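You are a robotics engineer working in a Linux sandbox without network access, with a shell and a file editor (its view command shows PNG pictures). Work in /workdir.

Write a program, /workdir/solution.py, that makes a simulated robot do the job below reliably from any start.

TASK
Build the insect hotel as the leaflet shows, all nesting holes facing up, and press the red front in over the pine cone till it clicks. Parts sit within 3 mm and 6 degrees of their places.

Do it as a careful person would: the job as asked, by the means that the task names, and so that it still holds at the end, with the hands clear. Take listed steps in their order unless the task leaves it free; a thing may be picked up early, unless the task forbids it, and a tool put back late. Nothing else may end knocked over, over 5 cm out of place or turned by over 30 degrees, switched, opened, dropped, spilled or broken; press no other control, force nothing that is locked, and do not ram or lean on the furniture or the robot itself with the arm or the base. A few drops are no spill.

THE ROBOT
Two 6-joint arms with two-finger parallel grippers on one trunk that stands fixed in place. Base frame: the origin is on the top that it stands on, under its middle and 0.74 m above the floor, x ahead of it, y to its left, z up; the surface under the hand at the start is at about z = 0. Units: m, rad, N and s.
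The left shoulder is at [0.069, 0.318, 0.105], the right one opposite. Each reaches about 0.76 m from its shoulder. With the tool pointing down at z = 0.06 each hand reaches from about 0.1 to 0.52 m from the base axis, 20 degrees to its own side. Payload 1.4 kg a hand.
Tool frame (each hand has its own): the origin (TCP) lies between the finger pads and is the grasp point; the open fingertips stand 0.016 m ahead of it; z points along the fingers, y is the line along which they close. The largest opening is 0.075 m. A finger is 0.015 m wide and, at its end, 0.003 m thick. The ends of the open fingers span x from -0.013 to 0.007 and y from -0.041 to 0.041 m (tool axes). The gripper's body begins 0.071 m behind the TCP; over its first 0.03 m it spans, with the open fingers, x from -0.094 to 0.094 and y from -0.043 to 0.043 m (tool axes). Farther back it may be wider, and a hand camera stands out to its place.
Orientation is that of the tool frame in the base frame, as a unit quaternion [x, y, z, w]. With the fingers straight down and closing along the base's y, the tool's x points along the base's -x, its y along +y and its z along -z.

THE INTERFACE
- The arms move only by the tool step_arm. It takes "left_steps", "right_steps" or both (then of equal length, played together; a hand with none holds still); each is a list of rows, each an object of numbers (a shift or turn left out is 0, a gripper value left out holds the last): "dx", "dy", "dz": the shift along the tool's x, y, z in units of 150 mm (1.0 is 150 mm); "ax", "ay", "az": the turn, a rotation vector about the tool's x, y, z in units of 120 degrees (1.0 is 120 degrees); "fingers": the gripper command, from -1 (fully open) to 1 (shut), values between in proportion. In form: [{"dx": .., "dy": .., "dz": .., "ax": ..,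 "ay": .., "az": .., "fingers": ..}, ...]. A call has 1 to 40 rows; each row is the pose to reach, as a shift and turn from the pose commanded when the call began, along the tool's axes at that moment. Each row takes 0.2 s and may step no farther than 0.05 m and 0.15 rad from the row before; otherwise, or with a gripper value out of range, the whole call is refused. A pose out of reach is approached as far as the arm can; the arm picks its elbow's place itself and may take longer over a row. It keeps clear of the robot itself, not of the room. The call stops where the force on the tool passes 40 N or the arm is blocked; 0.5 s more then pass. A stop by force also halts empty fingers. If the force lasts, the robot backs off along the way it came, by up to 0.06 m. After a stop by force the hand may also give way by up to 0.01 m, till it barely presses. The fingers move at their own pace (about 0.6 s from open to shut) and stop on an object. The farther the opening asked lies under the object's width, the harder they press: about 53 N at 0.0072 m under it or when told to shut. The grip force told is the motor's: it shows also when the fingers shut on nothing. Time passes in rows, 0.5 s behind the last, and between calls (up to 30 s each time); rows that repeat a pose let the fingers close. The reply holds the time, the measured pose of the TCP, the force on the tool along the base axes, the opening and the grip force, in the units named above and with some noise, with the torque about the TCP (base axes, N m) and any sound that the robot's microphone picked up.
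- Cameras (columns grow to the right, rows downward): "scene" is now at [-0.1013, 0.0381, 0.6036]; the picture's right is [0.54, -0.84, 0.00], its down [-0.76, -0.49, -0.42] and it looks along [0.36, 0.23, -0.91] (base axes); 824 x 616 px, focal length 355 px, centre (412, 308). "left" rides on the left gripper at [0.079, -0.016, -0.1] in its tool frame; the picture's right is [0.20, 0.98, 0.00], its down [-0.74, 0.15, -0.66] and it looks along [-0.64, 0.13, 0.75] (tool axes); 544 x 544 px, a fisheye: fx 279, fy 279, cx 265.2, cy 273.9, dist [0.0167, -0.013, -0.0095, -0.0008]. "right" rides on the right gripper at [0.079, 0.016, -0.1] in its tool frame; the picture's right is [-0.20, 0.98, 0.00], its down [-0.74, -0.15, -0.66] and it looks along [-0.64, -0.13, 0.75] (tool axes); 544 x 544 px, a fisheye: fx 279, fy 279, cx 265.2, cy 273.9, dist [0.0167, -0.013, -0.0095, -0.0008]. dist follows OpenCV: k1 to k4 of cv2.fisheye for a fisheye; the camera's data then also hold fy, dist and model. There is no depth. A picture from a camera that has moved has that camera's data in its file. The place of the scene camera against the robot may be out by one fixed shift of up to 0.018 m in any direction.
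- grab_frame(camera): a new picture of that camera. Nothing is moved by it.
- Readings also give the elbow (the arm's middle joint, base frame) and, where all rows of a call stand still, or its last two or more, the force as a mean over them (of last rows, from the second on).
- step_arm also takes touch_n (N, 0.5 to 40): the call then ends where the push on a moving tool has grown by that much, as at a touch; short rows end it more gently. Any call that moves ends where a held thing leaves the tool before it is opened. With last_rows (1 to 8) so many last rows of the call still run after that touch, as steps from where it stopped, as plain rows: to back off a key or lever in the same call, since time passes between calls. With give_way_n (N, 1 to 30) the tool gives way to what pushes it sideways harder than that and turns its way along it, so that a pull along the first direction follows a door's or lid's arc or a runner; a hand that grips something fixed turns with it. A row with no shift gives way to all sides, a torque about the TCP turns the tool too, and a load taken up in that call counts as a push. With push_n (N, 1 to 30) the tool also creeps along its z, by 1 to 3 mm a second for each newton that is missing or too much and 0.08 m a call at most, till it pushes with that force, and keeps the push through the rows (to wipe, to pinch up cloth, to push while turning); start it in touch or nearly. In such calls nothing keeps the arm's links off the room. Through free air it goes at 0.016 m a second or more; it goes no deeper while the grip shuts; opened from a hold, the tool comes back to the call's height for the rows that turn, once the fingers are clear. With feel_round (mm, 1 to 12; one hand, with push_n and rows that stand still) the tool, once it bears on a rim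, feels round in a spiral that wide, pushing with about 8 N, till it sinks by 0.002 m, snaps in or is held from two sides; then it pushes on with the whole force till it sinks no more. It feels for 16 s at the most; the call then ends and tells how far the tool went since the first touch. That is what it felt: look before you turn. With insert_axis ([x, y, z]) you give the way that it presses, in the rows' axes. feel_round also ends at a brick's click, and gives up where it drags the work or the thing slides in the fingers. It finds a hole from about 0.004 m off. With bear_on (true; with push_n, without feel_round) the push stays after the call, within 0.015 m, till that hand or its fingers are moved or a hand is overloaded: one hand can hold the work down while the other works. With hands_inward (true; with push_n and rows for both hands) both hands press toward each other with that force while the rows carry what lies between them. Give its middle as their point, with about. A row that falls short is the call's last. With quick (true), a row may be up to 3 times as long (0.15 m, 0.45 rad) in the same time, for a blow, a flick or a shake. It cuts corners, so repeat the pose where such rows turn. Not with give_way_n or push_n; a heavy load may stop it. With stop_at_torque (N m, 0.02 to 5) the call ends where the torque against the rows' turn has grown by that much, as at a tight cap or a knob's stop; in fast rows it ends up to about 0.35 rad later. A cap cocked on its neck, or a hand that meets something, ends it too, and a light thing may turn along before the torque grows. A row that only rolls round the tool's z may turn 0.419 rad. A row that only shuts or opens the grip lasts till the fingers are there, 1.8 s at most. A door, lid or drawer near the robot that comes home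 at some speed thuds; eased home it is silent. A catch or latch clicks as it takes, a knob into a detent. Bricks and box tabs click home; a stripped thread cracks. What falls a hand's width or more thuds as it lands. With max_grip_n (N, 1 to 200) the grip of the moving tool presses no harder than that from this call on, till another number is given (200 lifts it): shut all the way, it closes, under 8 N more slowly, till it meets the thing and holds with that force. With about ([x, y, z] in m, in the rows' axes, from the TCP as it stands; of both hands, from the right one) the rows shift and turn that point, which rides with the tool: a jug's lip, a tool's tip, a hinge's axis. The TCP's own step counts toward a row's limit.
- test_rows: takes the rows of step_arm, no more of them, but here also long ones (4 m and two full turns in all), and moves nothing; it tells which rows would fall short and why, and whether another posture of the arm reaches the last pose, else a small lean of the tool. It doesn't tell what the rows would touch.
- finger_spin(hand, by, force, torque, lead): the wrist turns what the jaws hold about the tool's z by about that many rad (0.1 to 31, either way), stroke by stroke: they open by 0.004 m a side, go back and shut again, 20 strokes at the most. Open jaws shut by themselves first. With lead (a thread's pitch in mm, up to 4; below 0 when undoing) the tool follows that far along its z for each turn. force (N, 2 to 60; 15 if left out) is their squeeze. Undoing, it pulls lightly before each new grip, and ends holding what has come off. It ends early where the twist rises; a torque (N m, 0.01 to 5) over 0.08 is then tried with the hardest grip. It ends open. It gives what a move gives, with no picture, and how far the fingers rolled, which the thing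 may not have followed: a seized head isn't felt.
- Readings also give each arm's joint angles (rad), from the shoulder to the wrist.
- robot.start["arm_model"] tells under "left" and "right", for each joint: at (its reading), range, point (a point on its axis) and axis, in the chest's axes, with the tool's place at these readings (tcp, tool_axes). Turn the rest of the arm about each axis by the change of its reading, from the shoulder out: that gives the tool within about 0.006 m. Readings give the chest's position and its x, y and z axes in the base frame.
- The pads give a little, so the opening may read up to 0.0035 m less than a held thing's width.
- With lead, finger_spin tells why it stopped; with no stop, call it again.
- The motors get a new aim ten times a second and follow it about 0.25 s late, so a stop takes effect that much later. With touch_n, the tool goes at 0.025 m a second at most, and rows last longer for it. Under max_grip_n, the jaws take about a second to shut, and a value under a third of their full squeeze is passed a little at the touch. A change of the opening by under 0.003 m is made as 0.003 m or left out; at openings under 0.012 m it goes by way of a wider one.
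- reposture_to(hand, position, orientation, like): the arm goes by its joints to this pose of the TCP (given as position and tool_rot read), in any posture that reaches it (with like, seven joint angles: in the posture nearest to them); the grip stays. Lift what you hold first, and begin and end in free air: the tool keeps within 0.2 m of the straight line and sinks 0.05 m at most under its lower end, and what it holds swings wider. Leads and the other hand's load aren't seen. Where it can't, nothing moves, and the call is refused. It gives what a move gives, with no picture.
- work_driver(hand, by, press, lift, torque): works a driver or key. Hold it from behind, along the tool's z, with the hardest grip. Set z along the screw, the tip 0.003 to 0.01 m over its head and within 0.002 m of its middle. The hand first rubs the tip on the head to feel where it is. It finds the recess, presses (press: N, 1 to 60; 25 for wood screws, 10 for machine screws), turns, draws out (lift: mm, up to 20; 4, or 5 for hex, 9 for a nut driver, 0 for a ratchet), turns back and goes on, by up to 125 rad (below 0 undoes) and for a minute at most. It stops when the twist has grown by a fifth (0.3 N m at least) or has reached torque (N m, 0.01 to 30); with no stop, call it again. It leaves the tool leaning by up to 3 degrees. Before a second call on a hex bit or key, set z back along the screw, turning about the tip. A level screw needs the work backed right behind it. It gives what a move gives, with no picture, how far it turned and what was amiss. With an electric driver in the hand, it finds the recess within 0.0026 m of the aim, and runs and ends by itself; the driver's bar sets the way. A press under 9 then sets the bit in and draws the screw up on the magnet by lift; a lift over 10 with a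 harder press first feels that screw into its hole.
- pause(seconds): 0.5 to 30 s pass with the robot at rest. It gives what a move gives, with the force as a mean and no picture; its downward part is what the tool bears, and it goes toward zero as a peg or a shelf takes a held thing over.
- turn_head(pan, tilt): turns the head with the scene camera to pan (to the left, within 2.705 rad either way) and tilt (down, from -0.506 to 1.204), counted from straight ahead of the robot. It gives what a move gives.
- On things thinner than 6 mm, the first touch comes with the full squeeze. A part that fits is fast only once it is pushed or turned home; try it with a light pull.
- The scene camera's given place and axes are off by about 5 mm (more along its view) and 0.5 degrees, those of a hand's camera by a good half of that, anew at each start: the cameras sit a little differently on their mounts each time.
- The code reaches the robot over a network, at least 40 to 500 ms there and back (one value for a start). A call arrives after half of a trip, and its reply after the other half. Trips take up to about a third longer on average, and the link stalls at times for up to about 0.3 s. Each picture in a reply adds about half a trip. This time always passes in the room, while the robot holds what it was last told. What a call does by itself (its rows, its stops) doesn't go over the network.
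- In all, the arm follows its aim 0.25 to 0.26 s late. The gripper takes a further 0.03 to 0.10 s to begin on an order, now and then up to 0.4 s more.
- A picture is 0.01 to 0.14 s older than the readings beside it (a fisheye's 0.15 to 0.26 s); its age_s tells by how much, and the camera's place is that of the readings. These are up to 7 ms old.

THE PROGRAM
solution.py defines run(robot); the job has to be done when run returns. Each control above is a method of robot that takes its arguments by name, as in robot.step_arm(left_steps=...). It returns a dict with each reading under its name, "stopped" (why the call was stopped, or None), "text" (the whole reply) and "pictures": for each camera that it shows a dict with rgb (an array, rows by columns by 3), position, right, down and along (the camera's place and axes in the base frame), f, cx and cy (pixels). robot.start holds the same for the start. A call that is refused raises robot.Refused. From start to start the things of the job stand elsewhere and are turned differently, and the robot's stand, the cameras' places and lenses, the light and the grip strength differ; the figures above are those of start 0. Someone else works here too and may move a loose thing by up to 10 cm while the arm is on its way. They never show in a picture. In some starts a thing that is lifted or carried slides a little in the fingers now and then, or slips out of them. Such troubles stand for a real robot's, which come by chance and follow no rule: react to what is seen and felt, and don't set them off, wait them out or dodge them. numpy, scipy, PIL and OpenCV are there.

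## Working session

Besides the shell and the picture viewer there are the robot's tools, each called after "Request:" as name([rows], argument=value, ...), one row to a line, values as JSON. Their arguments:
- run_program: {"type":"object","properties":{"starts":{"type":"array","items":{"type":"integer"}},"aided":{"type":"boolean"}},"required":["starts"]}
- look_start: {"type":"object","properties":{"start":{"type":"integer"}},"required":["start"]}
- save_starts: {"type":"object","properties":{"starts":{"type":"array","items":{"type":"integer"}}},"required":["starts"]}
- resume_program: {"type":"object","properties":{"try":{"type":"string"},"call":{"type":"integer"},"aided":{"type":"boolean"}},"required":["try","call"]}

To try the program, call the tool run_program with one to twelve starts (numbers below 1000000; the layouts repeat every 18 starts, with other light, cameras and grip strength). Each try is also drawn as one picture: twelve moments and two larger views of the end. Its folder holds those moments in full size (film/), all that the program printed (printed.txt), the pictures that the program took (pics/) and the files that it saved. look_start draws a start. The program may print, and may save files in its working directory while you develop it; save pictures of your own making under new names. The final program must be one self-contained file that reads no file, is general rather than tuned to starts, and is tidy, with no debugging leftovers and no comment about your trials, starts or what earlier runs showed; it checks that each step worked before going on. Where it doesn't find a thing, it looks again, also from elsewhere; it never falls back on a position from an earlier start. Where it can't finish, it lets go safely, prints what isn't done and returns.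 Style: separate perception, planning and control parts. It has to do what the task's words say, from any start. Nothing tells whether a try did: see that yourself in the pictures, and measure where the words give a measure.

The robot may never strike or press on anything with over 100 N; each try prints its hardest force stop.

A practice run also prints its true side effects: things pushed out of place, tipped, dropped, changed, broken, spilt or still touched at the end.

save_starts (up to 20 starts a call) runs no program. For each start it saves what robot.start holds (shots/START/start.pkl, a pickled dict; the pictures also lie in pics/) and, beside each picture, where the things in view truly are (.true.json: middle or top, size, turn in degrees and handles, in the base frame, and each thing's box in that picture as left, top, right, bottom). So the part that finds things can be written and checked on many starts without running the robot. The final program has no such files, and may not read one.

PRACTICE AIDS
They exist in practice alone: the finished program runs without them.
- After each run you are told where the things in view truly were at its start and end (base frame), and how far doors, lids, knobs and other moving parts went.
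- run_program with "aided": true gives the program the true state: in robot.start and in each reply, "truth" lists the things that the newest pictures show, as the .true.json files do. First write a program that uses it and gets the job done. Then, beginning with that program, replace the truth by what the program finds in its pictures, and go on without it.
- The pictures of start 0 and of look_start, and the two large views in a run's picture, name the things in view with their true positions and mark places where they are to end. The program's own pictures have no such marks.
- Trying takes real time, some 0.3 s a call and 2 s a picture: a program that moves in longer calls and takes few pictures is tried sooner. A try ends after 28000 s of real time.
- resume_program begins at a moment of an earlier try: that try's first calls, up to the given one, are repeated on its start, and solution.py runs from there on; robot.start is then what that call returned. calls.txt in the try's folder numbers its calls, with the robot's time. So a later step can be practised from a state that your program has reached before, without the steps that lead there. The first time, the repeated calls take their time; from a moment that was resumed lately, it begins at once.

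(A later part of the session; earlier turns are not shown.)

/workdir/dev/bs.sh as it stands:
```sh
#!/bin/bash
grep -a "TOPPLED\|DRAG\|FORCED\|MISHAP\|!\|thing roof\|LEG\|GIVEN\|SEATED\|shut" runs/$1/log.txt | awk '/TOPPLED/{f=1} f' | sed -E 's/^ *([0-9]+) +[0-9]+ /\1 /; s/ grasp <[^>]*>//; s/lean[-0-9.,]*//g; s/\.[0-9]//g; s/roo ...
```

```bash
cd /workdir; cat src/f1_workshop.py
```

```text
# =============================================================================
# The job
# =============================================================================

class Workshop:
    """The robot at its table: moves the arms through free air and keeps the scene up to date."""

    def __init__(self, robot):
        self.robot = robot
        self.arms = [Arm(robot, hand) for hand in HANDS]
        self.scene = self.scene_camera = None
        self.table_colours = {}

    def other(self, arm):
        return self.arms[arm is self.arms[0]]

    def obstacles(self, arm, without=None):
        """What stands in this arm's way while the other one is parked."""
        other = self.other(arm)
        frames = other.model.frames(other.rest)
        parked = [apply(frames[joint], shape.corners)
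                  for joint, shape in [*ARM_LINKS, (-1, gripper_shape(FULL_OPENING))]]
        return Obstacles(self.scene.bodies(without) + parked)

    def travel(self, arm, posture, opening=None):
        """Takes the arm to a posture through free air, after the other one has made room."""
        if posture is not arm.rest:
            self.park(self.other(arm))
        arm.confirm_aim()
        if not arm.swing(Router(arm, self.obstacles(arm, arm.held)).route(arm.angles, posture), opening):
            raise Mishap(f"the {arm.hand} arm was stopped on its way")

    def park(self, arm):
        if np.abs(arm.angles - arm.rest).max() > 0.1:
            self.travel(arm, arm.rest)

    def stand_back(self):
        for arm in self.arms * 2 if self.scene else ():
            with contextlib.suppress(Mishap):
                self.park(arm)

    def get_ready(self):
        """Clears the view, finds the hotel and measures both arms against it. Returns the views taken."""
        for arm in self.arms:
            arm.swing([arm.aim - [0, 0.3, 0, 0, 0, 0], arm.rest], FULL_OPENING)
            arm.confirm_aim()
        for pan in (None, 0.0, 0.6, -0.6):
            if pan is not None:
                self.robot.turn_head(pan=pan, tilt=1.05)
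            hotel = find_hotel(View(self.robot.grab_frame(camera="scene")["pictures"]["scene"]))
            if hotel is not None:
                break
        else:
            raise Mishap("the hotel's frame isn't to be seen")
        self.scene = Scene(hotel)
        log("hotel", hotel)  # dev
        views = [view for arm in self.arms for view in self.calibrate(arm)]
        self.scene.robot = make_pose(np.mean([arm.model.errors[:3] for arm in self.arms], axis=0) * [1, 1, 0])
        return views

    def calibrate(self, arm):
        middle = apply(self.scene.hotel, [0.02, 0, 0.05])
        postures, eyes = viewpoints(arm, middle, (0.19, 0.27), self.obstacles(arm))
        chosen = spread_out(postures * [2, 1, 1, 1, 1.5, 0.7],
                            np.argmax(eyes[:, 2] - 0.1 * np.abs(postures[:, 4:]).sum(axis=1)), 8)
        views = []
        for index in chosen[:1] + sorted(chosen[1:], key=lambda index: postures[index, 5]):
            self.travel(arm, postures[index])
            views.append(self.hand_view(arm))
            self.take_bearings(arm, views[-1], HOTEL_IN_JIG if arm.model.sightings else HOTEL, self.scene.hotel)
        if len(arm.model.sightings) < 4:
            raise Mishap(f"the {arm.hand} hand's camera doesn't find the hotel")
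        arm.model.mount = find_mount(views[:4], arm.opening, arm.model.mount)
        arm.model.solve()
        log("mount", arm.model.mount, arm.model.errors * 1e3)  # dev
        for view in views:
            view.pose = arm.model.camera(view.angles)
        return views

    def take_bearings(self, arm, view, shape, pose):
        """Lets the arm's calibration learn from where a shape of known pose shows in the view."""
        prior = carried(view.certainty, view.pose, pose)
        others = self.scene.shapes()[shape is not TRAY:]
        if len(arm.model.sightings) < 8:
            fit = search(shape, pose, [view], prior, others)
        else:
            fit = Fit(shape, pose, [view], prior, 12, others)
        log("bearings", arm.hand, fit.support, fit.count, difference(pose @ inverse(fit.pose) @ arm.tool, arm.tool) * 1e3)  # dev
        if fit.support > (0.4 if shape is TRAY else 0.55) and fit.count > 60:
            arm.model.learn(view.angles, pose @ inverse(fit.pose) @ view.pose,
                            carried(fit.information, pose, view.pose))
            view.pose = arm.model.camera(view.angles)

    def hand_view(self, arm):
        view = View(arm.picture())
        view.angles = arm.angles
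        view.pose, view.certainty = arm.model.camera(view.angles), arm.model.certainty(view.angles)
        return self._prepared(view, arm.hand)

    def scene_view(self):
        """A view from the scene camera. The first one, with the arms parked, tells where that camera truly is."""
        view = self._prepared(View(self.robot.grab_frame(camera="scene")["pictures"]["scene"]), "scene")
        if self.scene_camera is None:
            fit = search(HOTEL_IN_JIG, self.scene.jig, [view], spread(12 * MM, 0.01), tries=3)
            self.scene_camera = self.scene.jig @ inverse(fit.pose) @ view.pose
        view.pose = self.scene_camera
        return view

    def _prepared(self, view, camera):
        view.blockers = [blocker for arm in self.arms for blocker in arm_blockers(arm, camera)]
        points = apply(self.scene.jig, grid((-0.2, 0.2), (-0.55, 0.55), 0.015))
        colours = table_colours(view, points[self.scene.off_the_mat(points) > 0.025])
        colours = self.table_colours[camera] = np.vstack([colours, self.table_colours.get(camera, view.white)])[:2000]
        view.white = white_of(colours)
        keep_view(view, camera)  # dev
        return view


class Lookout:
    """Looks for the parts and keeps the scene up to date."""

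    def __init__(self, shop):
        self.shop, self.scene = shop, shop.scene
        self.last_seen, self.alarms = [], []

    def look_at(self, point, merit, distances=(0.22, 0.3), sights=AHEAD):
        """A list with the view of a point from the eye that has the most merit, or an empty one."""
        options = []
        for arm in self.shop.arms:
            postures, eyes = viewpoints(arm, point, distances, self.shop.obstacles(arm), sights)
            twist, way = np.abs(postures[:, 4:]).sum(axis=1), np.abs(postures - arm.angles).max(axis=1)
            merits = merit(eyes) - 0.05 * twist - 0.02 * way
            options += [(merits[index], arm, postures[index]) for index in np.argsort(-merits)[:2]]
        for _, arm, posture in sorted(options, key=lambda option: -option[0]):
            with contextlib.suppress(Mishap):
                self.shop.travel(arm, posture)
                view = self.shop.hand_view(arm)
                self.shop.take_bearings(arm, view, TRAY, self.scene.jig)
                return [view]
        return []

    def look_anew(self, point, views):
        """Adds a view of the point from a side that the other views don't have."""
        sides = [unit(view.eye - point) for view in views
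                 if np.linalg.norm(view.eye - point) < 0.35 and view.shows(point[None], self.scene.shapes()[:1]).all()]

        def novelty(eyes):
            sights = unit(eyes - point)
            return sights[:, 2] + 1.5 * np.min([np.linalg.norm(sights - side, axis=1) for side in sides] or 0, axis=0)

        views += self.look_at(point, novelty)

    def survey(self, views=()):
        """Looks for the missing parts: where they were last seen, all over the table, and at what seems doubtful."""
        for arm in self.shop.arms:
            self.shop.park(arm)
        views = [*views, self.shop.scene_view()]
        table = list(apply(self.scene.jig, [(x, y, 0.03) for y in (-0.45, -0.22, 0.22, 0.45) for x in (-0.12, 0.12)]))
        between = list(apply(self.scene.jig, [(0, 0.36, 0.03), (0.1, 0.33, 0.03), (-0.17, 0, 0.03), (0, -0.33, 0.03)]))
        doubtful = []
        for places in (self.last_seen * 3, doubtful, table, doubtful, between, doubtful):
            if places and any(map(self.scene.missing, KINDS)):
                for place in places:
                    self.look_anew(place, views)
                finder = Finder(self.scene, views)
                doubtful[:] = [place for kind in KINDS if self.scene.missing(kind)
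                               for place in finder.find(kind)[:2] * 2]
                log("survey", len(views), "missing", [kind.name for kind in KINDS if self.scene.missing(kind)])  # dev
        for kind, place in self.scene.lost_at.items():
            if self.scene.missing(kind) and HOTEL_BULK.distance(apply(inverse(self.scene.hotel), place)) < 0.07:
                for x in (-0.03, 0.03, 0.09):
                    self.look_anew(apply(self.scene.hotel, [x, 0, 0.09]), views)
                Finder(self.scene, views).find_in_the_hotel(kind)
        if self.scene.missing(CONE):
            Finder(self.scene, views).find(CONE, least_merit=0.38)
        self.last_seen = []
        for thing in self.scene.loose():
            if thing.kind.marks and not thing.ends_known:
                thing.turn_right_way_round(views, self.scene)
            log("  thing", thing.kind.name, thing.pose, thing.ends_known)  # dev

    def find_ends(self, thing):
        """Looks at a part from several sides until it is clear where its holes, key or tip are. Tells whether it is."""
        kind, others, views = thing.kind, self.scene.shapes(thing), []
        if kind is CONE:
            for _ in range(2 if thing.pose[2, 2] > 0.9 else 4):
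                self.look_anew(thing.position, views)
            if views:
                thing.pose = fit_cone(self.scene, thing.position, views, others).pose
            thing.ends_known = True
            log("ends", kind.name, thing.pose, true_state(thing))  # dev
            return True
        obstacles, poses = Obstacles(self.scene.bodies(thing)), thing.pose @ kind.lookalikes

        def frontal(eyes):
            spots, normals = apply(poses, kind.marks[1].mean(axis=0)[None])[:, 0], poses[:, :3, :3] @ kind.marked_face
            sights = unit(eyes[:, None] - spots)
            lines = spots[:, None] + sights[:, :, None] * np.arange(0.01, 0.15, 0.004)[:, None]
            slants = (np.sum(sights * normals, axis=2) * (obstacles.headroom(lines, 1) > 0)).max(axis=1, initial=0)
            clearness = slants * 0.5 / np.linalg.norm(eyes - thing.position, axis=1)
            return slants + clearness - 0.5 * sum(np.linalg.norm(eyes - view.eye, axis=1) < 0.05 for view in views)

        for lead in [1.0] * (len(poses) + 1) + [0.3]:
            views += self.look_at(thing.position, frontal, (0.18, 0.32), AHEAD + BESIDE_THE_FINGERS)
            poses = thing.turn_right_way_round(views, self.scene, lead)
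            log("ends", kind.name, thing.pose, len(poses))  # dev
            if thing.ends_known:
                return True
        return False

    def forget(self, thing):
        log("forget", thing.kind.name, thing.pose)  # dev
        self.scene.things.remove(thing)
        self.scene.lost_at[thing.kind] = np.append(thing.position[:2], 0.03)
        self.last_seen.append(self.scene.lost_at[thing.kind])

    def notice_moves(self, view, seen):
        """Forgets the loose parts that this view doesn't show in their places, unless that was a false alarm before."""
        for thing in self.scene.loose():
            if thing is seen or sum(np.linalg.norm(thing.position - place) < 8 * MM for place in self.alarms) > 1:
                continue
            tints = tints_within(thing.kind, thing.pose, [view], self.scene.shapes(thing))
            near = view.fisheye is None or np.linalg.norm(view.eye - thing.position) < 0.3
            if near and len(tints) > 15 and has_colour(tints, ANY_PART).mean() < 0.45:
                self.alarms.append(thing.position)
                self.forget(thing)

    def look_closely(self, arm, thing):
        """Measures a part on the table from the hand that hovers over it, unless its neighbours hide it."""
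        view, kind, others = self.shop.hand_view(arm), thing.kind, self.scene.shapes(thing)
        edged, lean = [view.for_edges_of(kind)], 0.003 if kind.scaly else 0.015
        fit = Fit(kind.shape, thing.pose, edged, spread((3 * MM, 3 * MM, lean / 15), (lean, lean, 0.04)), 6, others)
        if fit.support < 0.6:
            fit = search(kind.shape, thing.pose, edged, spread((6 * MM, 6 * MM, lean / 15), (lean, lean, 0.1)),
                         others, 3, 1500)
        solid = has_colour(tints_within(kind, fit.pose, [view], others), ANY_PART)
        log("closely", kind.name, fit.pose, fit.support, solid.sum() / max(len(solid), 1), len(solid), fit.count, difference(fit.pose, thing.pose) * 1e3, view.n)  # dev
        needs = [(0.7, 0.25), (0.45, 0.65)] + [(0.3, 0.85)] * kind.scaly
        if len(solid) and any(fit.support > outline and solid.mean() > colour for outline, colour in needs):
            thing.pose = fit.pose
        elif len(tints_within(kind, thing.pose, [view], others)) > 2:
            self.forget(thing)
        self.notice_moves(view, thing)
        self.notice_moves(self.shop.scene_view(), thing)
        if self.last_seen:
            raise Mishap("a part isn't where it was")

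    def look_in_hand(self, arm, view):
        """Measures how the part sits in the fingers, unless its outline is too ragged. Tells whether all is well."""
        kind, tool = arm.held.kind, arm.tool
        if kind.scaly:
            return True
        pose = tool @ arm.grip

        def play(slide, sink, swing):
            return carried(spread((slide, 0.6 * MM, sink), (0.012, swing, 0.012), tool), tool @ PINCH, pose)

        unmoved = Fit(kind.shape, pose, [view], play(0.5 * MM, 0.3 * MM, 0.008), 6)
        fit = Fit(kind.shape, pose, [view], play(2 * MM, 0.8 * MM, 0.05), 6)
        if gap(fit.pose, pose)[1] > 0.045 and fit.support < unmoved.support + 0.06:
            fit = unmoved
        for prior, lead in ((play(5 * MM, 4 * MM, 0.2), 0.05), (play(8 * MM, 6 * MM, 0.6), 0.15)):
            if fit.support < kind.clarity:
                wider = search(kind.shape, pose, [view], prior)
                fit = wider if wider.support > fit.support + lead else fit
        log("in hand", fit.support, fit.count, difference(inverse(tool) @ fit.pose, arm.grip) * 1e3, view.n)  # dev
        if fit.support > 0.4:
            arm.grip = inverse(tool) @ fit.pose
        arm.held.pose = tool @ arm.grip
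        log("   ", true_state(arm.held))  # dev
        return fit.support > 0.4

    def look_at_hotel(self, view):
        """The hotel's pose as a hand finds it from where it is. It is loose in its jig, so the scene follows it."""
        hotel, others = self.scene.hotel, self.scene.shapes()[1:]
        doubt = np.linalg.inv(carried(view.certainty, view.pose, hotel))
        slide = np.diag([2 * MM, MM, 0, 0, 0, 0.01]) ** 2
        fit = Fit(HOTEL, hotel, [view], np.linalg.inv(doubt + slide), 6, others)
        if fit.support < 0.6:
            fit = search(HOTEL, hotel, [view], np.linalg.inv(doubt + 25 * slide), others)
        log("hotel", fit.support, fit.count, difference(fit.pose, self.scene.jig) * 1e3, view.n)  # dev
        if fit.support < 0.4:
            raise Mishap("the hotel isn't where it was")
        self.scene.move_hotel(level_pose(*fit.pose[:2, 3], 0, yaw_of(fit.pose)))
        return fit.pose

    def placed_by_the_hotel(self, views):
        """Copies of the views that show the hotel, with the poses that follow from it. The last one is measured now."""
        for view in views[-1:]:
            with contextlib.suppress(Mishap):
                view.in_hotel = inverse(self.look_at_hotel(view)) @ view.pose
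        placed = [copy.copy(view) for view in views if view.in_hotel is not None]
        for view in placed:
            view.pose = self.scene.hotel @ view.in_hotel
        return placed

    def look_into_hotel(self, thing, views):
        """The pose of a part that was put in, or None if it isn't there. While it seems amiss, more views are added."""
        kind = thing.kind
        for more in (False, True, True):
            if more:
                self.look_anew(apply(thing.pose, [0, 0, kind.top]), views)
            placed, others = self.placed_by_the_hotel(views), self.scene.shapes(thing)
            fit = Fit(kind.shape, thing.pose, placed, spread(2 * MM, 0.03), 6, others)
            if fit.support < 0.55 and placed:
                wider = search(kind.shape, thing.pose, placed, spread(5 * MM, 0.09), others)
                fit = wider if wider.support > fit.support + 0.1 else fit
            log("SEATED", kind.name, fit.support, difference(fit.pose, thing.pose) * 1e3, true_state(thing), views[-1].n)  # dev
            holes = shows_marks(kind, fit.pose, placed, others) if kind.shape.on_hole.any() else 1
            log("  holes", holes)  # dev
            if fit.support > 0.55 and holes >= 1 and self.scene.sits_well(thing, fit.pose):
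                break
        return fit.pose @ (UPSIDE_DOWN if holes <= -1 else UPRIGHT) if fit.support > 0.35 else None

    def look_down_on_cone(self, thing):
        """The pose of the cone in its pocket, or None if it isn't there. If it shows no rings, it counts as lying."""
        views, scales = [], []

        def steepness(eyes):
            sights = eyes - thing.position
            repeats = sum(np.linalg.norm(eyes - view.eye, axis=1) < 0.04 for view in views)
            return 8 * unit(sights)[:, 2] - 2 * np.linalg.norm(sights, axis=1) - 0.3 * repeats

        for _ in range(3):
            views += self.look_at(thing.position, steepness, (0.15, 0.24), BEFORE_THE_FINGERS)
            for view in self.placed_by_the_hotel(views[-1:]):
                others = self.scene.shapes(thing)
                pose, clearness = centre_cone(view, thing.pose, others)
                scales.append(looks_scaly(tints_within(CONE, pose, [view], others)).sum() / len(CONE.inside))
                log("CONE", clearness, scales[-1], difference(inverse(self.scene.hotel) @ pose, thing.seat.pose)[:2] * 1e3, true_state(thing), view.n)  # dev
                if clearness > 0.13 and scales[-1] > 0.5:
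                    return pose
        return None if scales and max(scales) < 0.25 else thing.pose @ CONE.rests[1]

    def misplaced_parts(self):
        """A last look at the hotel: the parts that don't sit well. The hidden ones count as they were last seen."""
        views, misplaced = [], []
        self.look_anew(apply(self.scene.hotel, [0.02, 0, 0.07]), views)
        for thing in [thing for thing in self.scene.things if thing.seat]:
            is_hidden = thing.kind in (CONE, SHORT_DIVIDER, LONG_DIVIDER) or not views
            pose = thing.pose if is_hidden else self.look_into_hotel(thing, views)
            if pose is None or not self.scene.sits_well(thing, pose):
                misplaced.append(thing)
        return misplaced
```

```bash
cd /workdir; cat src/b_kit.py
```

```text
# =============================================================================
# The shapes of the gripper and of the kit, in millimetres
# =============================================================================

SIDES = (1, -1)
FULL_OPENING = 75 * MM
PINCH = shift(-1 * MM, 0, 8 * MM)
FINGERTIPS = MM * np.array([(7.5, 0, 16), (-8, 0, 16)])


def finger_solids(opening, sections):
    """Both fingers from their cross-sections: (z, front x, back x, inner y, outer y)."""
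    half = opening / 2 / MM
    return [Solid(MM * np.array([(x, side * (half + y), z) for z, front, back, inner, outer in pair
                                 for x in (front, back) for y in (inner, outer)]))
            for side in SIDES for pair in zip(sections, sections[1:])]


FINGER_LOOKS = [(12.5, 7.5, -8, 0, 1.9), (-13.8, 7.5, -27.9, 0.1, 6.4), (-48.5, 7.5, -54, 1.7, 20.6)]
FINGER_BULK = [(16, 7.5, -8, 0, 2.5), (-12, 7.5, -36, 0, 6.5), (-56, 7.5, -92, 0, 24)]
FINGER_RAIL = Shape([box((-100, 10), (-70, 70), (-90, -54))], spacing=1)
PALM = box((-97, 7), (-43, 43), (-100, -56))
CAMERA_BOX = Solid(MM * np.array([(x, y, z) for x, z in ((77, -100), (93, -84), (108, -98), (92, -115))
                                  for y in (-38, 38)]))
CAMERA_BRACKET = box((-15, 92), (-20, 20), (-125, -105))
ARM_LINKS = [(joint, Shape([box(*sizes)], spacing=1)) for joint, sizes in (
    (1, ((-60, 35), (-48, 48), (-105, 35))), (2, ((-32, 32), (-45, 45), (-264, 35))),
    (3, ((-285, -150), (-56, 56), (-100, 35))), (3, ((-275, 35), (-42, 42), (-45, 35))),
    (4, ((-45, 105), (-38, 38), (-38, 74))))]
CAMERA_MAST = Shape([CAMERA_BOX, CAMERA_BRACKET], spacing=1)


@functools.lru_cache(maxsize=None)
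def gripper_shape(opening):
    """What of the gripper stands in the way of its own camera."""
    return Shape(finger_solids(opening, FINGER_BULK) + [box((-100, 10), (-70, 70), (-200, -54))], spacing=1)


MAT_TOP, FLOOR, RIM, APEX, GABLE_BASE = 12, 20, 72, 158.1, 67
ROOF_WALL, DOVETAIL = 14.2, 74.2


def along_roof(side, from_apex, inward):
    """A point of the hotel's left (1) or right (-1) roof wall."""
    return APEX - (from_apex + inward) / 2 ** 0.5, side * (from_apex - inward) / 2 ** 0.5


def hotel_shape():
    """The frame. Its origin lies on the table under the middle of its box, x points to the gable."""
    walls, length, inner_apex = (FLOOR, RIM), (APEX - GABLE_BASE) * 2 ** 0.5, APEX - ROOF_WALL * 2 ** 0.5
    solids = [prism([(-67, -91), (-67, 91), (67, 91), (67, -91), (APEX, 0)], MAT_TOP, FLOOR),
              prism([(126, inner_apex - 126), (126, 126 - inner_apex), (inner_apex, 0)], 13, 66),
              prism([(APEX, 0), (APEX + 6.4, 6.4), (APEX + 6.4, -6.4), (APEX + 12.8, 0)], MAT_TOP, 91.5)]
    for side in SIDES:
        solids += [box((59 * side, 67 * side), (-91, 91), walls), box((-59, 59), (83 * side, 91 * side), walls),
                   prism([(67, 40 * side), (67, (inner_apex - 67) * side), (inner_apex - 40, 40 * side)], 13, 66)]
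        for half in SIDES:
            solids += [box((55 * side, 66 * side), (5 * half, 90 * half), walls),
                       box((5 * half, 66 * half), (79 * side, 90 * side), walls)]
        for outline in ([(7, 7), (ROOF_WALL, ROOF_WALL), (length - ROOF_WALL, ROOF_WALL), (length - 7, 7)],
                        [(0, 0), (7, 7), (DOVETAIL - 13.5, 7), (DOVETAIL - 10, 0)],
                        [(length, 0), (length - 7, 7), (DOVETAIL + 13.5, 7), (DOVETAIL + 10, 0)]):
            solids.append(prism([along_roof(side, *point) for point in outline], *walls))
    return Shape(solids)


def tray_shape():
    """The mat with the hotel's jig, the tube rack and the stands for the boards, in the jig's axes."""
    solids = [box((-84, 195), (-400, 400), (0, MAT_TOP)), box((-78.5, -68.5), (-79, 79), (MAT_TOP, 24))]
    solids += [box(xs, (149, 371), (MAT_TOP, 19)) for xs in ((-71, -63), (-37, -3), (23, 31))]
    solids += [box((-70, 30), ys, (MAT_TOP, 19)) for ys in ((149, 157), (183, 217), (243, 277), (303, 337), (363, 371))]
    for side in SIDES:
        solids.append(box((-64, 15), (92.5 * side, 102.5 * side), (MAT_TOP, 24)))
        solids += [box(xs, (y + 5.3 * side, y + 15.3 * side), (MAT_TOP, 23))
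                   for xs in ((53, 72), (138, 157)) for y in (-165, -225, -290, -355)]
    return Shape(solids, spacing=5 * MM)


@functools.lru_cache(maxsize=8)
def backdrop(x, y):
    """The space behind the mat, where leaflet and boxes stand, in the jig's axes. A bay in it reaches to (x, y)."""
    strips = [(244, (-800, 800))]
    if x > 244:
        strips = [(244, (-800, y - 80)), (x, (y - 80, y + 80)), (244, (y + 80, 800))]
    return [box((front + 0.42 * height, 600), ys, (0, height + 20))
            for front, ys in strips for height in range(0, 330, 20)]


HOTEL, TRAY = hotel_shape(), tray_shape()
HOTEL_IN_JIG = Shape(HOTEL.solids + TRAY.solids, spacing=4 * MM)
HOTEL_BULK = Shape([prism(HOTEL.solids[0].corners[::2, :2] / MM, 0, RIM)], spacing=1)
HOTEL_COLOUR, KEY_COLOUR, SCALES_COLOUR, ANY_PART = (29, 47, 0.22), (12, 50, 0.2), (-5, 30, 0.18), (-16, 190, 0.2)
WORK_AREA = np.array([(-0.2, 0.2), (-0.545, 0.5)])

UPRIGHT, ON_ITS_SIDE, ON_ITS_FACE, UPSIDE_DOWN = np.eye(4), turn(1, np.pi / 2), turn(0, np.pi / 2), turn(0, np.pi)


class Kind:
    """A sort of part. In its own axes z is up as it sits in the hotel.

    `colour` is a range of hue (degrees) and the least saturation, `turns` the number of its
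    symmetries about z, `rests` the ways it can lie, the likely ones first. Each of its `grips` is a closing axis,
    the width across it, the point to pinch, a cost and the number of turns of the hand; the tool may
    come from any side. It is carried with a light `squeeze`, so that it isn't flung if it slips.
    `clarity` is the share of its outline that a picture should confirm.
    """

    def __init__(self, name, shape, colour, turns, rests, grips, weight=0.3, squeeze=10, clarity=0.65, scaly=False,
                 first_pitch=0, marks=None, marked_face=(0, 0, 1), lookalikes=(UPRIGHT, UPSIDE_DOWN)):
        self.name, self.shape, self.colour, self.rests, self.squeeze = name, shape, colour, rests, squeeze
        self.weight, self.clarity, self.round = weight, clarity, turns > 2
        self.symmetries = turn(2, np.arange(turns) * 2 * np.pi / turns)
        self.bottom, self.top = shape.corners[:, 2].min(), shape.corners[:, 2].max()
        points = np.random.default_rng(0).uniform(shape.corners.min(axis=0), shape.corners.max(axis=0), (4000, 3))
        points = points[shape.distance(points) < -2.2 * MM]
        self.inside = points[spread_out(points, 0, 30)]
        self.scaly, self.marks = scaly, marks and [MM * np.array(points) for points in marks]
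        self.marked_face, self.lookalikes = marked_face, np.array(lookalikes)
        pitches = np.arange(first_pitch, 360, 10) * DEG
        closing = {0: turn(2, np.pi / 2), 1: np.eye(4), 2: turn(0, np.pi / 2)}
        grasps = [(make_pose(MM * np.array(point)) @ closing[axis] @ turn(2, yaw) @ turn(1, np.pi - pitch)
                   @ inverse(PINCH), width * MM, cost)
                  for axis, width, point, cost, yaws in grips
                  for yaw in np.arange(yaws) * 2 * np.pi / yaws for pitch in pitches]
        points = np.vstack([shape.points, points[:800]])
        grasps = [grasp for grasp in grasps if self._fits_the_hand(points, *grasp[:2])]
        self.grasps, self.widths, self.grasp_costs = (np.array(column) for column in zip(*grasps))
        behind_the_pads = apply(self.grasps, [(20 * MM * side, 0, -5 * MM) for side in SIDES])
        self.at_thin_edge = (self.widths < 9 * MM) & (shape.distance(behind_the_pads) > 0).all(axis=1)

    def period(self, rest):
        """The turn about the vertical after which the part, resting so, has the same outline."""
        if abs(rest[2, 2]) > 0.5:
            return 2 * np.pi / len(self.symmetries)
        return np.pi if len(self.shape.solids) == 1 else 2 * np.pi

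    def mismatch(self, poses, reference):
        """Roughly how far the part's outline in these poses lies from that in the reference pose."""
        distance, angle = gap(poses, reference)
        return distance + self.shape.radius * angle

    def _fits_the_hand(self, points, grasp, width):
        points = apply(inverse(grasp), points)
        off_axis = (grasp @ PINCH)[0, 3]
        if self.round and off_axis > MM and grasp[0, 2] > -0.6:
            return False
        return (min(solid.distance(points).min() for solid in (PALM, CAMERA_BOX)) > 8 * MM
                and gripper_shape(round(width + 2 * MM, 3)).distance(points).min() > 0)


def block_shape(xs, ys, holes):
    return Shape([box((-xs / 2, xs / 2), (-ys / 2, ys / 2), (-34, 34))], holes)


def divider_kind(name, length, notch):
    """A divider with its notch in the upper (1) or the lower (-1) half."""
    solids = [box((-length / 2, length / 2), (-4.7, 4.7), (-26 * notch, 0))]
    solids += [box((5 * side, length / 2 * side), (-4.7, 4.7), (0, 26 * notch)) for side in SIDES]
    grips = [(1, 9.4, (x, 0, 10), abs(x) / 60, 1) for x in ((-20, 20, -42, 42) if notch > 0 else (0, -55, 55))]
    grips += [(2, 52, (x * side, 7, 0), x / 20, 2) for x in (20, length / 2 - 14) for side in SIDES]
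    return Kind(name, Shape(solids), (24, 48, 0.17), 2, [UPRIGHT, ON_ITS_FACE, ON_ITS_SIDE], grips, squeeze=14)


def front_shape():
    slots = [(-20, -40, 40), (-9, 13, 34.8), (-9, -34.8, -13), (16.8, -10.8, 10.8)]
    return Shape([prism([(-29, -70), (-29, 70), (41, 0)], -2, 2), prism([(-21, -51), (-21, 51), (30, 0)], -4.7, 0),
                  turned_body([(8, 2), (8, 18)], sides=16)]
                 + [box((x - 1.8, x + 1.8), ys, (0, 2.05)) for x, *ys in slots])


def board_shape():
    return Shape([box((-72.5, 72.5), (-4.3, 4.3), (-39.5, 39.5)),
                  prism([(-9.75, -4.3), (9.75, -4.3), (-13.25, -11.3), (13.25, -11.3)], -31.5, 20)])


BLOCK_HOLES = [(x * side, -5.5 * side, 34, radius) for side in SIDES
               for x, radius in ((-17, 2.6), (-4, 3.6), (8, 2.1), (18, 1.7))]
BRICK_HOLES = [(11.6 * (i - 1.5), 11.6 * (j - 2.5), 34, 2.75) for i in range(4) for j in range(6)]

TUBE = Kind("bamboo tube", Shape([turned_body([(11.8, -34), (11.8, 34)])], [(0, 0, 34, 6.8)]),
            (39, 64, 0.27), 24, [UPRIGHT, ON_ITS_SIDE],
            [(1, 24, (0, 0, 28), 0, 1)] + [(1, 24, (x, 0, 23 * end), x * x / 60, 2) for x in (4, 7) for end in SIDES]
            + [(2, 68, (2, 0, 0), 2, 2)], squeeze=8,
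            marks=[[(radius * np.cos(a), radius * np.sin(a), 34) for a in np.arange(12) * 30 * DEG]
                   for radius in (2, 9)])
BLOCK = Kind("drilled block", block_shape(49, 24, BLOCK_HOLES), (21, 36, 0.27), 2, [UPRIGHT, ON_ITS_SIDE, ON_ITS_FACE],
             [(0, 49, (0, 0, 28), 0, 1), (1, 24, (0, 0, 28), 0, 1)] + [(0, 49, (0, 4, z), 0.3, 2) for z in (22, -22)]
             + [(1, 24, (12 * side, 0, z), 0.4, 1) for side in SIDES for z in (22, -18)] + [(2, 68, (0, 4, 0), 1, 2)],
             marks=[[hole[:3] for hole in BLOCK_HOLES if hole[3] > 2.5], [(x, 0, 34) for x in (-21, -11, 11, 21)]])
BRICK = Kind("nesting brick", block_shape(49, 73, BRICK_HOLES), (10, 23, 0.3), 2, [UPRIGHT, ON_ITS_SIDE, ON_ITS_FACE],
             [(0, 49, (0, 0, 27), 0, 1), (0, 49, (0, 0, 14), 0.3, 1), (2, 68, (0, 0, 0), 1, 2)]
             + [(0, 49, (0, 16 * side, 16), 0.4, 1) for side in SIDES],
             marks=[[hole[:3] for hole in BRICK_HOLES],
                    [(11.6 * i, 11.6 * j, 34) for i in range(-1, 2) for j in range(-2, 3)]],
             lookalikes=turn(0, np.arange(4) * np.pi / 2), weight=3.2, squeeze=30)
BUNDLE = Kind("reed bundle", Shape([turned_body([(23.5, -34), (23.5, 34)])]), (35, 58, 0.25), 24,
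              [UPRIGHT, ON_ITS_SIDE], [(1, 47.5, (0, 0, 27), 0, 1), (1, 47.5, (0, 0, -15), 0.3, 1)], clarity=0.43)
CONE = Kind("pine cone",
            Shape([turned_body([(10, -20.5), (19.3, -14), (21, -4), (18.3, 6), (13.3, 15), (7.7, 20.5)], sides=16)]),
            (10, 38, 0.18), 24, [UPRIGHT, turn(1, 73 * DEG), turn(1, 113 * DEG)], [(1, 41, (-2.5, 0, 2), 0, 1)],
            scaly=True, first_pitch=8)
CONE_RADIUS, CONE_FLANKS, ROOM_FOR_FINGERS = 19.5 * MM, MM * np.array([(3, 20), (9, 18)]), 93.8 * MM
SHORT_DIVIDER, LONG_DIVIDER = divider_kind("short divider", 117, 1), divider_kind("long divider", 165, -1)
FRONT = Kind("red front", front_shape(), (-16, 9, 0.4), 1, [UPRIGHT], [(1, 16, (0, 0, 15), 0, 12)])
BOARD = Kind("roof board", board_shape(), (80, 185, 0.2), 1,
             [UPRIGHT, ON_ITS_FACE, inverse(ON_ITS_FACE), ON_ITS_SIDE, inverse(ON_ITS_SIDE), UPSIDE_DOWN],
             [(1, 8.6, (x, 0, z), abs(x) / 80, 2) for x, z in ((0, 34), (-35, 28), (35, 28))]
             + [(1, 8.6, (x * side, 0, z), 4, 2) for x, z in ((65, 0), (35, -32)) for side in SIDES]
             + [(0, 26.5, (0, -16, -3), 1, 2), (2, 51.5, (0, -14, -5.75), 1, 2)], squeeze=14, clarity=0.45,
             marks=[[(x, -4.3, 27) for x in (-6, -2, 2, 6)],
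                    [(5 * side, -11.3, z) for side in SIDES for z in (-8, 2, 12)]],
             marked_face=(0, -1, 0), lookalikes=(UPRIGHT, turn(2, np.pi), turn(1, np.pi), UPSIDE_DOWN))
KINDS = [FRONT, BOARD, BRICK, LONG_DIVIDER, SHORT_DIVIDER, BUNDLE, TUBE, BLOCK, CONE]


class Seat:
    """A part's place in the hotel and the way into it.

    The fits are tighter than the arm is exact, so each way in leads a corner of the part (`lead`,
    in the part's axes) into the opening and then slides it along walls or neighbours, against which
    the soft arm gives way. A step of `way` is that corner's shift in x and y, its height over the
    rim, and the part's lean toward x and y and its turn, in degrees. The part ends `depth` under
    the rim; where the fingers find no room it may be let go up to `drop` higher. It may be off by
    `slack` as long as it lacks the neighbours that will push it into place. `hand` is the tool's
    orientation where only one lets the fingers in.
    """

    def __init__(self, kind, x, y, way, lead=None, yaw=0, depth=RIM - FLOOR, drop=0, slack=4.5, hand=None):
        self.kind, self.depth, self.drop, self.slack, self.hand = kind, depth * MM, drop * MM, slack * MM, hand
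        self.lead = make_pose(MM * np.array(lead)) if lead else shift(z=kind.bottom)
        self.pose = level_pose(x * MM, y * MM, (RIM - depth) * MM - self.lead[2, 3], yaw * DEG)
        self.way = np.array([self.step(*step) for step in way])
        self.above = shift(z=20 * MM) @ self.way[0]
        self.home = self.step(way[-1][0] / 2, way[-1][1] / 2, -depth)

    def step(self, x, y, height, lean_x=0, lean_y=0, yaw=0):
        change = [x * MM, y * MM, height * MM + self.depth, -lean_y * DEG, lean_x * DEG, yaw * DEG]
        return self.pose @ nudged(self.lead, change) @ inverse(self.lead)


def divider_seat(kind, length, yaw):
    """One end, turned so that an edge leads, slides along the wall into its groove. Then the other seeks its own."""
    way = [(9, -4, 4, -7, 0, 10), (9, -4, -5, -7, 0, 10), (-2, -4, -5, -7, 0, 10), (-2, 7, -5, -7, 0, 10),
           (-7, 2, -5, -7, 0, 6), (-7, -3, -5, -6), (-6, 0, -5, 1), (-6, 0, -5, 1, 0, 3.5), (-6, 0, -5, 1, 0, -3.5),
           (-5, 0, -7, 1), (-3, 3 if yaw else -3, -16)]
    return Seat(kind, 0, 0, way, (-length / 2, 0, -26), yaw)


def corner_tube_seat(far, left):
    way = [(-3 * far, -19 * left, 5), (-3 * far, -19 * left, -12), (2 * far, -14 * left, -12),
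           (3 * far, 4 * left, -14)]
    return Seat(TUBE, -29.85 + 12.55 * far, 41.85 + 24.75 * left, way, drop=20)


def block_seat(place):
    """Each block but the first comes in along the one before it, with its lower edge against it."""
    aside, lean = (-5, 3) if place else (5, 0)
    way = [(4, 5, 4, -11, lean), (4, aside, 4, -11, lean), (4, aside, -5, -11, lean), (-7, aside, -5, -11, lean),
           (-5, aside, -15, 0, lean), (-2, -4, -15)]
    return Seat(BLOCK, -29.85, -66.6 + 24.5 * place, way, (-24.5, 0, -34), drop=20)


def board_seat(side):
    """The board finds the roof wall and the ridge post, then its key slides over into the groove."""
    eave = -side
    way = [(4 * eave, 6, 3.5), (-5 * eave, -5, 3.5), (-4 * eave, -5, -4.5, 8 * eave), (10 * eave, -6, -4.5, 8 * eave),
           (9 * eave, -7, -5, 6 * eave, 0, 1.5), (9 * eave, -7, -6, 6 * eave, 0, -1.5),
           (6 * eave, -5, -9), (0, -3, -16)]
    return Seat(BOARD, *along_roof(side, DOVETAIL, -4.5), way, (13 * eave, -11, -31.5), -90 + 45 * side)


SEATS = [
    divider_seat(SHORT_DIVIDER, 117, 0),
    divider_seat(LONG_DIVIDER, 165, 90),
    *[corner_tube_seat(far, left) for left in SIDES for far in SIDES],
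    Seat(TUBE, -42.4, 41.85, [(12.5, 0, 5), (12.5, 0, -12), (-4, 0, -14)], drop=20),
    Seat(TUBE, -17.3, 41.85, [(13, 0, 5), (-5, 0, 5), (-4, 0, -12), (3, 0, -14)], drop=20),
    *[block_seat(place) for place in range(3)],
    Seat(BRICK, 29.85, 41.85,
         [(4, -4, 4, -12, 9), (4, -4, -6, -12, 9), (-8, 4, -6, -12, 9), (-5, 8, -6, -12, 9), (-7, 7, -8, -3, 2),
          (-4, 4, -16)], (-24.5, 36.5, -34), drop=20),
    Seat(BUNDLE, 29.85, -29.4, [(6, -5, 4, -15), (6, -5, -8, -15), (-4, -5, -8, -15), (-5, -5, -16), (0, 5, -16)],
         (-23.5, 0, -34), drop=20),
    Seat(TUBE, 17.3, -66.6, [(3, -6, 5), (3, 3, 5), (3, 3, -12), (-4, -4, -14)], drop=20),
    Seat(TUBE, 42.4, -66.6, [(6, -6, 5), (5, 6, 5), (-5, 4, 5), (-5, 3, -12), (-4, -4, -13), (3, -4, -14)], drop=20),
    Seat(CONE, 96, 0, [(0, 0, 5), (0, 0, -28)], slack=3, hand=turn(1, 152 * DEG)),
    Seat(FRONT, 96.3, 0, [(-5, 0, 4, 10), (-5, 0, -4, 10), (6, 4, -4, 10), (7, -4, -4, 10), (7, 0, -4, 8),
                          (7, 0, -4, 2, 0, 1.5), (7, 0, -4, -1, 0, -1.5), (4, 0, -5)], (41, 0, -2), depth=3.3),
    board_seat(1),
    board_seat(-1),
]
```

```bash
cd /workdir; grep -a -n "closely\|forget\|LEG\|MISHAP\|thing roof\|survey" runs/045_start312/log.txt | tail -40 | cut -c1-220; echo; bash dev/bs.sh 045_start317 | tail -40
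```

```text
957: 453 2019 LEG roof board right <327.3 -319.9 50.8 yaw-179.5 lean-0.1,-0.4> grasp <323.5 -320.2 92.0 yaw-179.6 lean20.1,0.5 DOWN> to None
958: 455 2023 closely roof board <328.2 -321.2 51.1 yaw-179.9 lean-0.2,-0.3> 0.378 1 30 237 [0.9 -1.3 0.3 -2.1 -0.0 -6.8] 179
959: 455 2023 forget roof board <327.3 -319.9 50.8 yaw-179.5 lean-0.1,-0.4>
960: 456 2024 MISHAP a part isn't where it was
966: 466 2049 survey 4 missing []
984: 466 2049   thing roof board <326.7 -318.5 52.0 yaw-179.5 lean0.2,-0.4> False
1019: 480 2091 LEG roof board right <326.7 -318.5 52.0 yaw-179.5 lean0.2,-0.4> grasp <324.5 -318.8 93.7 yaw-179.5 lean9.8,0.4 DOWN> to <413.1 -110.3 51.5 yaw150.0 lean0.0,0.0>
1020: 482 2098 closely roof board <316.9 -311.3 52.1 yaw165.9 lean-0.4,-2.7> 0.138 0.633 30 187 [-9.8 7.3 0.0 41.1 -4.3 -255.1] 191
1021: 482 2098 forget roof board <326.7 -318.5 52.0 yaw-179.5 lean0.2,-0.4>
1022: 483 2099 MISHAP a part isn't where it was
1030: 493 2128 survey 4 missing []
1048: 493 2128   thing roof board <327.0 -318.6 51.8 yaw-179.5 lean0.2,-0.7> False
1083: 507 2169 LEG roof board right <327.0 -318.6 51.8 yaw-179.5 lean0.2,-0.7> grasp <324.7 -319.1 93.5 yaw-179.6 lean9.8,0.7 DOWN> to <413.1 -110.3 51.5 yaw150.0 lean0.0,0.0>
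1084: 509 2176 closely roof board <323.4 -341.1 51.9 yaw-179.5 lean0.7,-2.6> 0.177 0.143 28 261 [-3.6 -22.5 0.1 34.3 8.4 0.5] 203
1085: 509 2176 forget roof board <327.0 -318.6 51.8 yaw-179.5 lean0.2,-0.7>
1086: 510 2177 MISHAP a part isn't where it was
1091: 520 2197 survey 4 missing []
1109: 520 2197   thing roof board <326.8 -318.7 51.8 yaw-179.5 lean0.2,-0.5> False
1144: 534 2235 LEG roof board right <326.9 -321.1 51.7 yaw-179.3 lean-0.3,-1.2> grasp <323.1 -322.0 92.8 yaw-179.7 lean20.3,1.4 DOWN> to None
1145: 536 2238 closely roof board <331.3 -307.3 52.3 yaw167.8 lean-0.9,-0.7> 0.132 0.433 30 241 [4.4 13.8 0.7 -7.4 -6.7 -225.3] 215
1146: 536 2238 forget roof board <326.9 -321.1 51.7 yaw-179.3 lean-0.3,-1.2>
1147: 537 2239 MISHAP a part isn't where it was
1155: 547 2264 survey 4 missing []
1173: 547 2264   thing roof board <326.6 -318.6 52.0 yaw-179.5 lean0.1,-0.3> False
1204: 561 2305 LEG roof board right <326.6 -318.6 52.0 yaw-179.5 lean0.1,-0.3> grasp <324.4 -318.8 93.7 yaw-179.6 lean9.9,0.4 DOWN> to <413.1 -110.3 51.5 yaw150.0 lean0.0,0.0>
1205: 563 2312 closely roof board <327.5 -341.0 52.5 yaw-179.6 lean-0.1,-2.1> 0.174 0.241 29 259 [0.9 -22.4 0.5 30.8 -3.3 -1.3] 227
1206: 563 2312 forget roof board <326.6 -318.6 52.0 yaw-179.5 lean0.1,-0.3>
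1207: 564 2313 MISHAP a part isn't where it was
1212: 574 2331 survey 4 missing []
1230: 574 2331   thing roof board <326.8 -318.6 51.8 yaw-179.5 lean0.2,-0.5> False
1265: 588 2370 LEG roof board right <326.8 -318.6 51.8 yaw-179.5 lean0.2,-0.5> grasp <324.6 -319.0 93.5 yaw-179.6 lean9.8,0.6 DOWN> to <413.1 -110.3 51.5 yaw150.0 lean0.0,0.0>
1266: 590 2377 closely roof board <326.9 -341.1 52.0 yaw-179.8 lean0.3,-2.5> 0.178 0.179 28 250 [0.0 -22.5 0.2 34.0 1.9 -5.5] 239
1267: 590 2377 forget roof board <326.8 -318.6 51.8 yaw-179.5 lean0.2,-0.5>
1268: 591 2378 MISHAP a part isn't where it was
1276: 601 2410 survey 4 missing []
1294: 601 2410   thing roof board <326.8 -318.5 52.0 yaw-179.4 lean0.3,-0.6> False
1329: 615 2452 LEG roof board right <326.8 -318.5 52.0 yaw-179.4 lean0.3,-0.6> grasp <324.7 -318.9 93.7 yaw-179.5 lean9.7,0.7 DOWN> to <413.1 -110.3 51.5 yaw150.0 lean0.0,0.0>
1330: 617 2459 closely roof board <316.2 -311.7 52.0 yaw165.8 lean-0.4,-2.4> 0.127 0.633 30 187 [-10.7 6.8 -0.0 31.9 -4.3 -257.4] 251
1331: 617 2459 forget roof board <326.8 -318.5 52.0 yaw-179.4 lean0.3,-0.6>
1332: 618 2460 MISHAP a part isn't where it was

83 TOPPLED <153 115 39 yaw120 >
94 thing B <164 125 15 yaw103 LYING> False
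108 LEG bamboo tube left <162 18 34 yaw-4 > to <408 205 46 yaw0 >
120 FORCED drag True
132 DRAG from <164 125 15 yaw103 LYING> to <95 106 11 yaw154 LYING> believed <94 105 11 yaw153 LYING>
141 thing B <145 121 11 yaw-72 LYING> False
154 LEG bamboo tube left <162 18 34 yaw-4 > to <408 205 46 yaw0 >
166 FORCED drag True
180 DRAG from <145 121 11 yaw-72 LYING> to <96 106 11 yaw-18 LYING> believed <98 104 10 yaw-17 LYING>
189 thing B <131 120 12 yaw-61 LYING> False
202 LEG bamboo tube left <162 18 34 yaw-4 > to <408 205 46 yaw0 >
210 shut 23 24
231 LEG B left <131 120 12 yaw-61 LYING> to <93 84 11 yaw-33 LYING>
245 DRAG from <131 120 12 yaw-61 LYING> to <93 84 11 yaw-33 LYING> believed <94 89 10 yaw-33 LYING>
254 thing B <122 115 11 yaw121 LYING> False
268 LEG B left <122 115 11 yaw121 LYING> to <96 84 11 yaw147 LYING>
281 DRAG from <122 115 11 yaw121 LYING> to <96 84 11 yaw147 LYING> believed <95 86 11 yaw148 LYING>
290 thing B <113 107 12 yaw127 LYING> False
303 LEG B left <113 107 12 yaw127 LYING> to <95 107 11 yaw160 LYING>
317 DRAG from <113 107 12 yaw127 LYING> to <95 107 11 yaw160 LYING> believed <99 103 10 yaw161 LYING>
326 thing B <109 106 11 yaw-47 LYING> False
339 LEG B left <109 106 11 yaw-47 LYING> to <103 84 11 yaw-23 LYING>
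352 DRAG from <109 106 11 yaw-47 LYING> to <103 84 11 yaw-23 LYING> believed <101 87 11 yaw-23 LYING>
361 thing B <108 99 12 yaw-42 LYING> False
374 LEG B left <108 99 12 yaw-42 LYING> to <96 96 11 yaw-22 LYING>
386 DRAG from <108 99 12 yaw-42 LYING> to <96 96 11 yaw-22 LYING> believed <99 97 11 yaw-22 LYING>
395 thing B <107 98 12 yaw143 LYING> False
408 LEG B left <107 98 12 yaw143 LYING> to <94 101 11 yaw158 LYING>
422 DRAG from <107 98 12 yaw143 LYING> to <94 101 11 yaw158 LYING> believed <92 99 11 yaw158 LYING>
431 thing B <90 99 11 yaw-30 LYING> False
444 LEG B left <90 99 11 yaw-30 LYING> to <423 250 84 yaw180 LYING>
452 shut 12 8
454 MISHAP the fingers didn't close on the B
454 MISHAP no plan for B
454 MISHAP no plan for B
454 MISHAP no plan for B
454 GIVEN UP no B is to be found within reach
```

```bash
cd /workdir; cat dev/x15.py; diff <(cat bak/src_run042/*.py) <(cat src/*.py) | grep '^<' | cut -c1-140
```

```text
PICK={s:[18] for s in range(1000)}
Lookout.misplaced_parts=lambda self:[]
_dr=Builder.drag
def _drag(self,leg):
    th=leg.thing; p0=th.pose
    _dr(self,leg)
    log('DRAG from',p0,'to',p0@leg.way[-1],'believed',th.pose)
Builder.drag=_drag
_build=Builder.build
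def _b(self):
    rng=np.random.default_rng(_START); n=0
    for i in range(8):
        if n>2: break
        try:
            if n:
                n+=1; self.plan(SEATS[18]); th=[t for t in self.scene.loose(BOARD) if abs(t.pose[2,2])<.5]
                if not th: break
                th=th[0]; PL=self.planner(BOARD)
                if not th.ends_known: self.lookout.find_ends(th)
                _sg=Planner._slide_ways
                Planner._slide_ways=lambda s,t:(lambda g,l:(g[l>.08],l[l>.08]))(*_sg(s,t))
                leg=PL.drag(th); Planner._slide_ways=_sg; log('FORCED drag',leg is not None)
                if not leg: break
                self.drag(leg)
                continue
            leg=self.plan(SEATS[18]); th=leg.thing; PL=self.planner(BOARD)
            st=PL._stations(); st=st[(st[:,2,2]>.9)&(abs(st[:,1,3]-_OFF[1])<.45)]
            fall=apply(st,[[0,-.045,0]])[:,0]; near=np.min([np.linalg.norm((fall-o.position)[:,:2],axis=1) for o in self.scene.loose() if o is not th],axis=0)
            costs=PL._table(np.array([th.pose,*st]),PL.CLEARANCES[0]); costs[:,0]=np.inf
            costs=costs+rng.uniform(0,1.0,(2,len(st)+1,1,1))+rng.uniform(0,1.0,costs.shape[-1])
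            costs[:,1:]+=(3*np.clip((.12-near)/.03,0,1)+(_START%2)*2*np.clip(abs(self.scene.off_the_mat(fall))/.05,0,1))[:,None,None]
            leg=PL._best_leg([th],costs,st)[0]
            self.pick(leg); arm=leg.arm
            pose=leg.station@leg.symmetry; self.carry(arm,shift(z=25*MM)@pose)
            foot=pose@shift(z=-.0395); arm.glide([shift(z=3*MM)@foot@turn(0,22*DEG)@shift(z=.0395)@inverse(arm.grip)]); arm.held=None; arm.open(.075); log('TOPPLED',pose); n=1
            for o in self.scene.loose(BOARD):
                if o is not th: o.seat=SEATS[17]
            arm.glide([self.reachable(arm,arm.tool,np.linspace(.06,0,7))],5*MM); th.pose=pose; self.lookout.forget(th)
        except Mishap as m:
            log('MISHAP',m); self.recover(self.shop.arms[0]); self.recover(self.shop.arms[1])
    _build(self)
Builder.build=_b
< CONE_RADIUS, ROOM_FOR_FINGERS = 19.5 * MM, 93.8 * MM
<     """Tool poses with the tips of the shut fingers at this point and a flank of them facing along the level normal."""
<     yaw = np.arctan2(normal[1], normal[0])
<     tools = np.array([turn(2, yaw + side * np.pi / 2) @ turn(1, np.pi + pitch * DEG)
<                       for side in SIDES for pitch in range(-40, 50, 10)])
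<     tips = apply(tools, FINGERTIPS)
<     tools[:, :3, 3] = point - np.column_stack([tips[..., :2].mean(axis=1), tips[..., 2].min(axis=1)])
<     return tools
<     With a `width` of zero, the shut fingers only shove it there.
<     def _remoteness(self, poses):
<         """The cost of being far from the table's middle, since a part that falls there may roll out of reach."""
<         return np.linalg.norm(poses[:, :3, 3] - apply(self.scene.jig, [0.04, 0, 0]), axis=1) / 0.2
<             at_stations = self._table(stations, self.CLEARANCES[0])
<         costs[:, 1:] += (self.REGRASP * (1 - stations[:, 2, 2]) + self._remoteness(stations) / 2)[:, None, None]
<     def shove(self, thing):
<         """For a flat part that no hand can take, a leg that shoves it to where one is likely to, or None."""
<         obstacles, points = Obstacles(self.scene.bodies(thing)), apply(thing.pose, self.kind.shape.points)
<         ground, best, least = self.scene.ground(thing.position[None])[0], None, np.inf
<         axes = [unit(side * axis * [1, 1, 0]) for axis in thing.pose[:3, :3].T for side in SIDES if abs(axis[2]) < 0.5]
<         for normal, offset, length in itertools.product(axes, (-0.025, 0, 0.025), (0.05, 0.1, 0.15)):
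<             behind = ((points - thing.position) @ normal).min() - 12 * MM
<             start = thing.position + behind * normal + offset * np.cross([0, 0, 1], normal)
<             moves = np.outer(np.linspace(0, length, 16), unit(thing.position - start))
<             track = apply(inverse(self.scene.jig), thing.position + moves)[:, :2]
<             outside = np.abs(track - np.clip(track, *WORK_AREA.T)).sum(axis=1)
<             if outside[-1] > outside[0] or obstacles.headroom(points + moves[4:, None], 0).min() < -4 * MM:
<                 continue
<             goal = shift(*moves[-1, :2], self.scene.ground(thing.position + moves[-1:])[0] - ground) @ thing.pose
<             doubts = nudged(goal, [[0, 0, 0, 0, 0, yaw] for yaw in (-0.2, 0, 0.2)])
<             grasping = self._table(doubts, self.CLEARANCES[0], thing).min(axis=(0, 2, 3))
<             onward = np.minimum(grasping, 12).mean() + 5 * length
<             tools = flanking(np.append(start[:2], ground + 4 * MM), normal)
<             for arm in self.arms if onward < least else ():
<                 room = self.obstacles(arm, thing)
<                 costs = onward + np.max([self._costs(arm, thing.pose[None], shift(*move) @ tools, 0.0, room)
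<                                          for move in moves[::3]], axis=0)
<                     least, grasp = costs.min(), inverse(thing.pose) @ tools[costs.argmin()]
<                     best = Leg(thing, arm, grasp, 0.0, 0.0, goal, np.eye(4))
<         log("shove", least)  # dev
<         costs += self._remoteness(poses)
<                 if leg.station is None:
<                 elif leg.width:
<                 else:
<                     self.shove(leg)
<                     log("LEG", leg.thing.kind.name, leg.arm.hand, leg.thing.pose, "grasp", leg.thing.pose @ leg.grasp, "to", leg.station) 
<             leg = self.planner(seat.kind).shove(things[0])
<     def shove(self, leg):
<         """Pushes the part toward its station as long as it gives way. Where it has got to must then be seen."""
<         arm, thing = leg.arm, leg.thing
<         start, hover = self.approach(leg)
<         way = (leg.station[:3, 3] - thing.position) * [1, 1, 0]
<         for share in (0.25, 0.5, 0.75, 1):
<             arm.glide([shift(*share * way) @ start], 4 * MM)
<             moved = (arm.tool - start)[:3, 3] * [1, 1, 0]
<             log("  shoved", moved * 1e3, share * way * 1e3, arm.reply[arm.hand + "_wrist_force"])  # dev
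<             if np.linalg.norm(moved - share * way) > 15 * MM:
<         thing.pose = shift(*moved) @ thing.pose
<         back = shift(*moved - 8 * MM * unit(way))
<         arm.glide([back @ start, self.reachable(arm, back @ hover, (0.02, 0.01, 0))], 6 * MM)
<         self.check_seat(thing, [self.shop.hand_view(arm)])
<         if thing.kind is CONE:
<             pose = self.lookout.look_down_on_cone(thing)
<         else:
<             pose = self.lookout.look_into_hotel(thing, views)
<             if thing.kind is not CONE and self.planner(thing.kind).toward(thing.seat, [thing]):
<         Down in the gable the fingers have one place only: a cone that is held too far from that is gripped anew.
<         if abs((seat.pose @ holding @ PINCH)[0, 3] - ROOM_FOR_FINGERS) > (1.6 + 0.25 * self.regrips) * MM:
```

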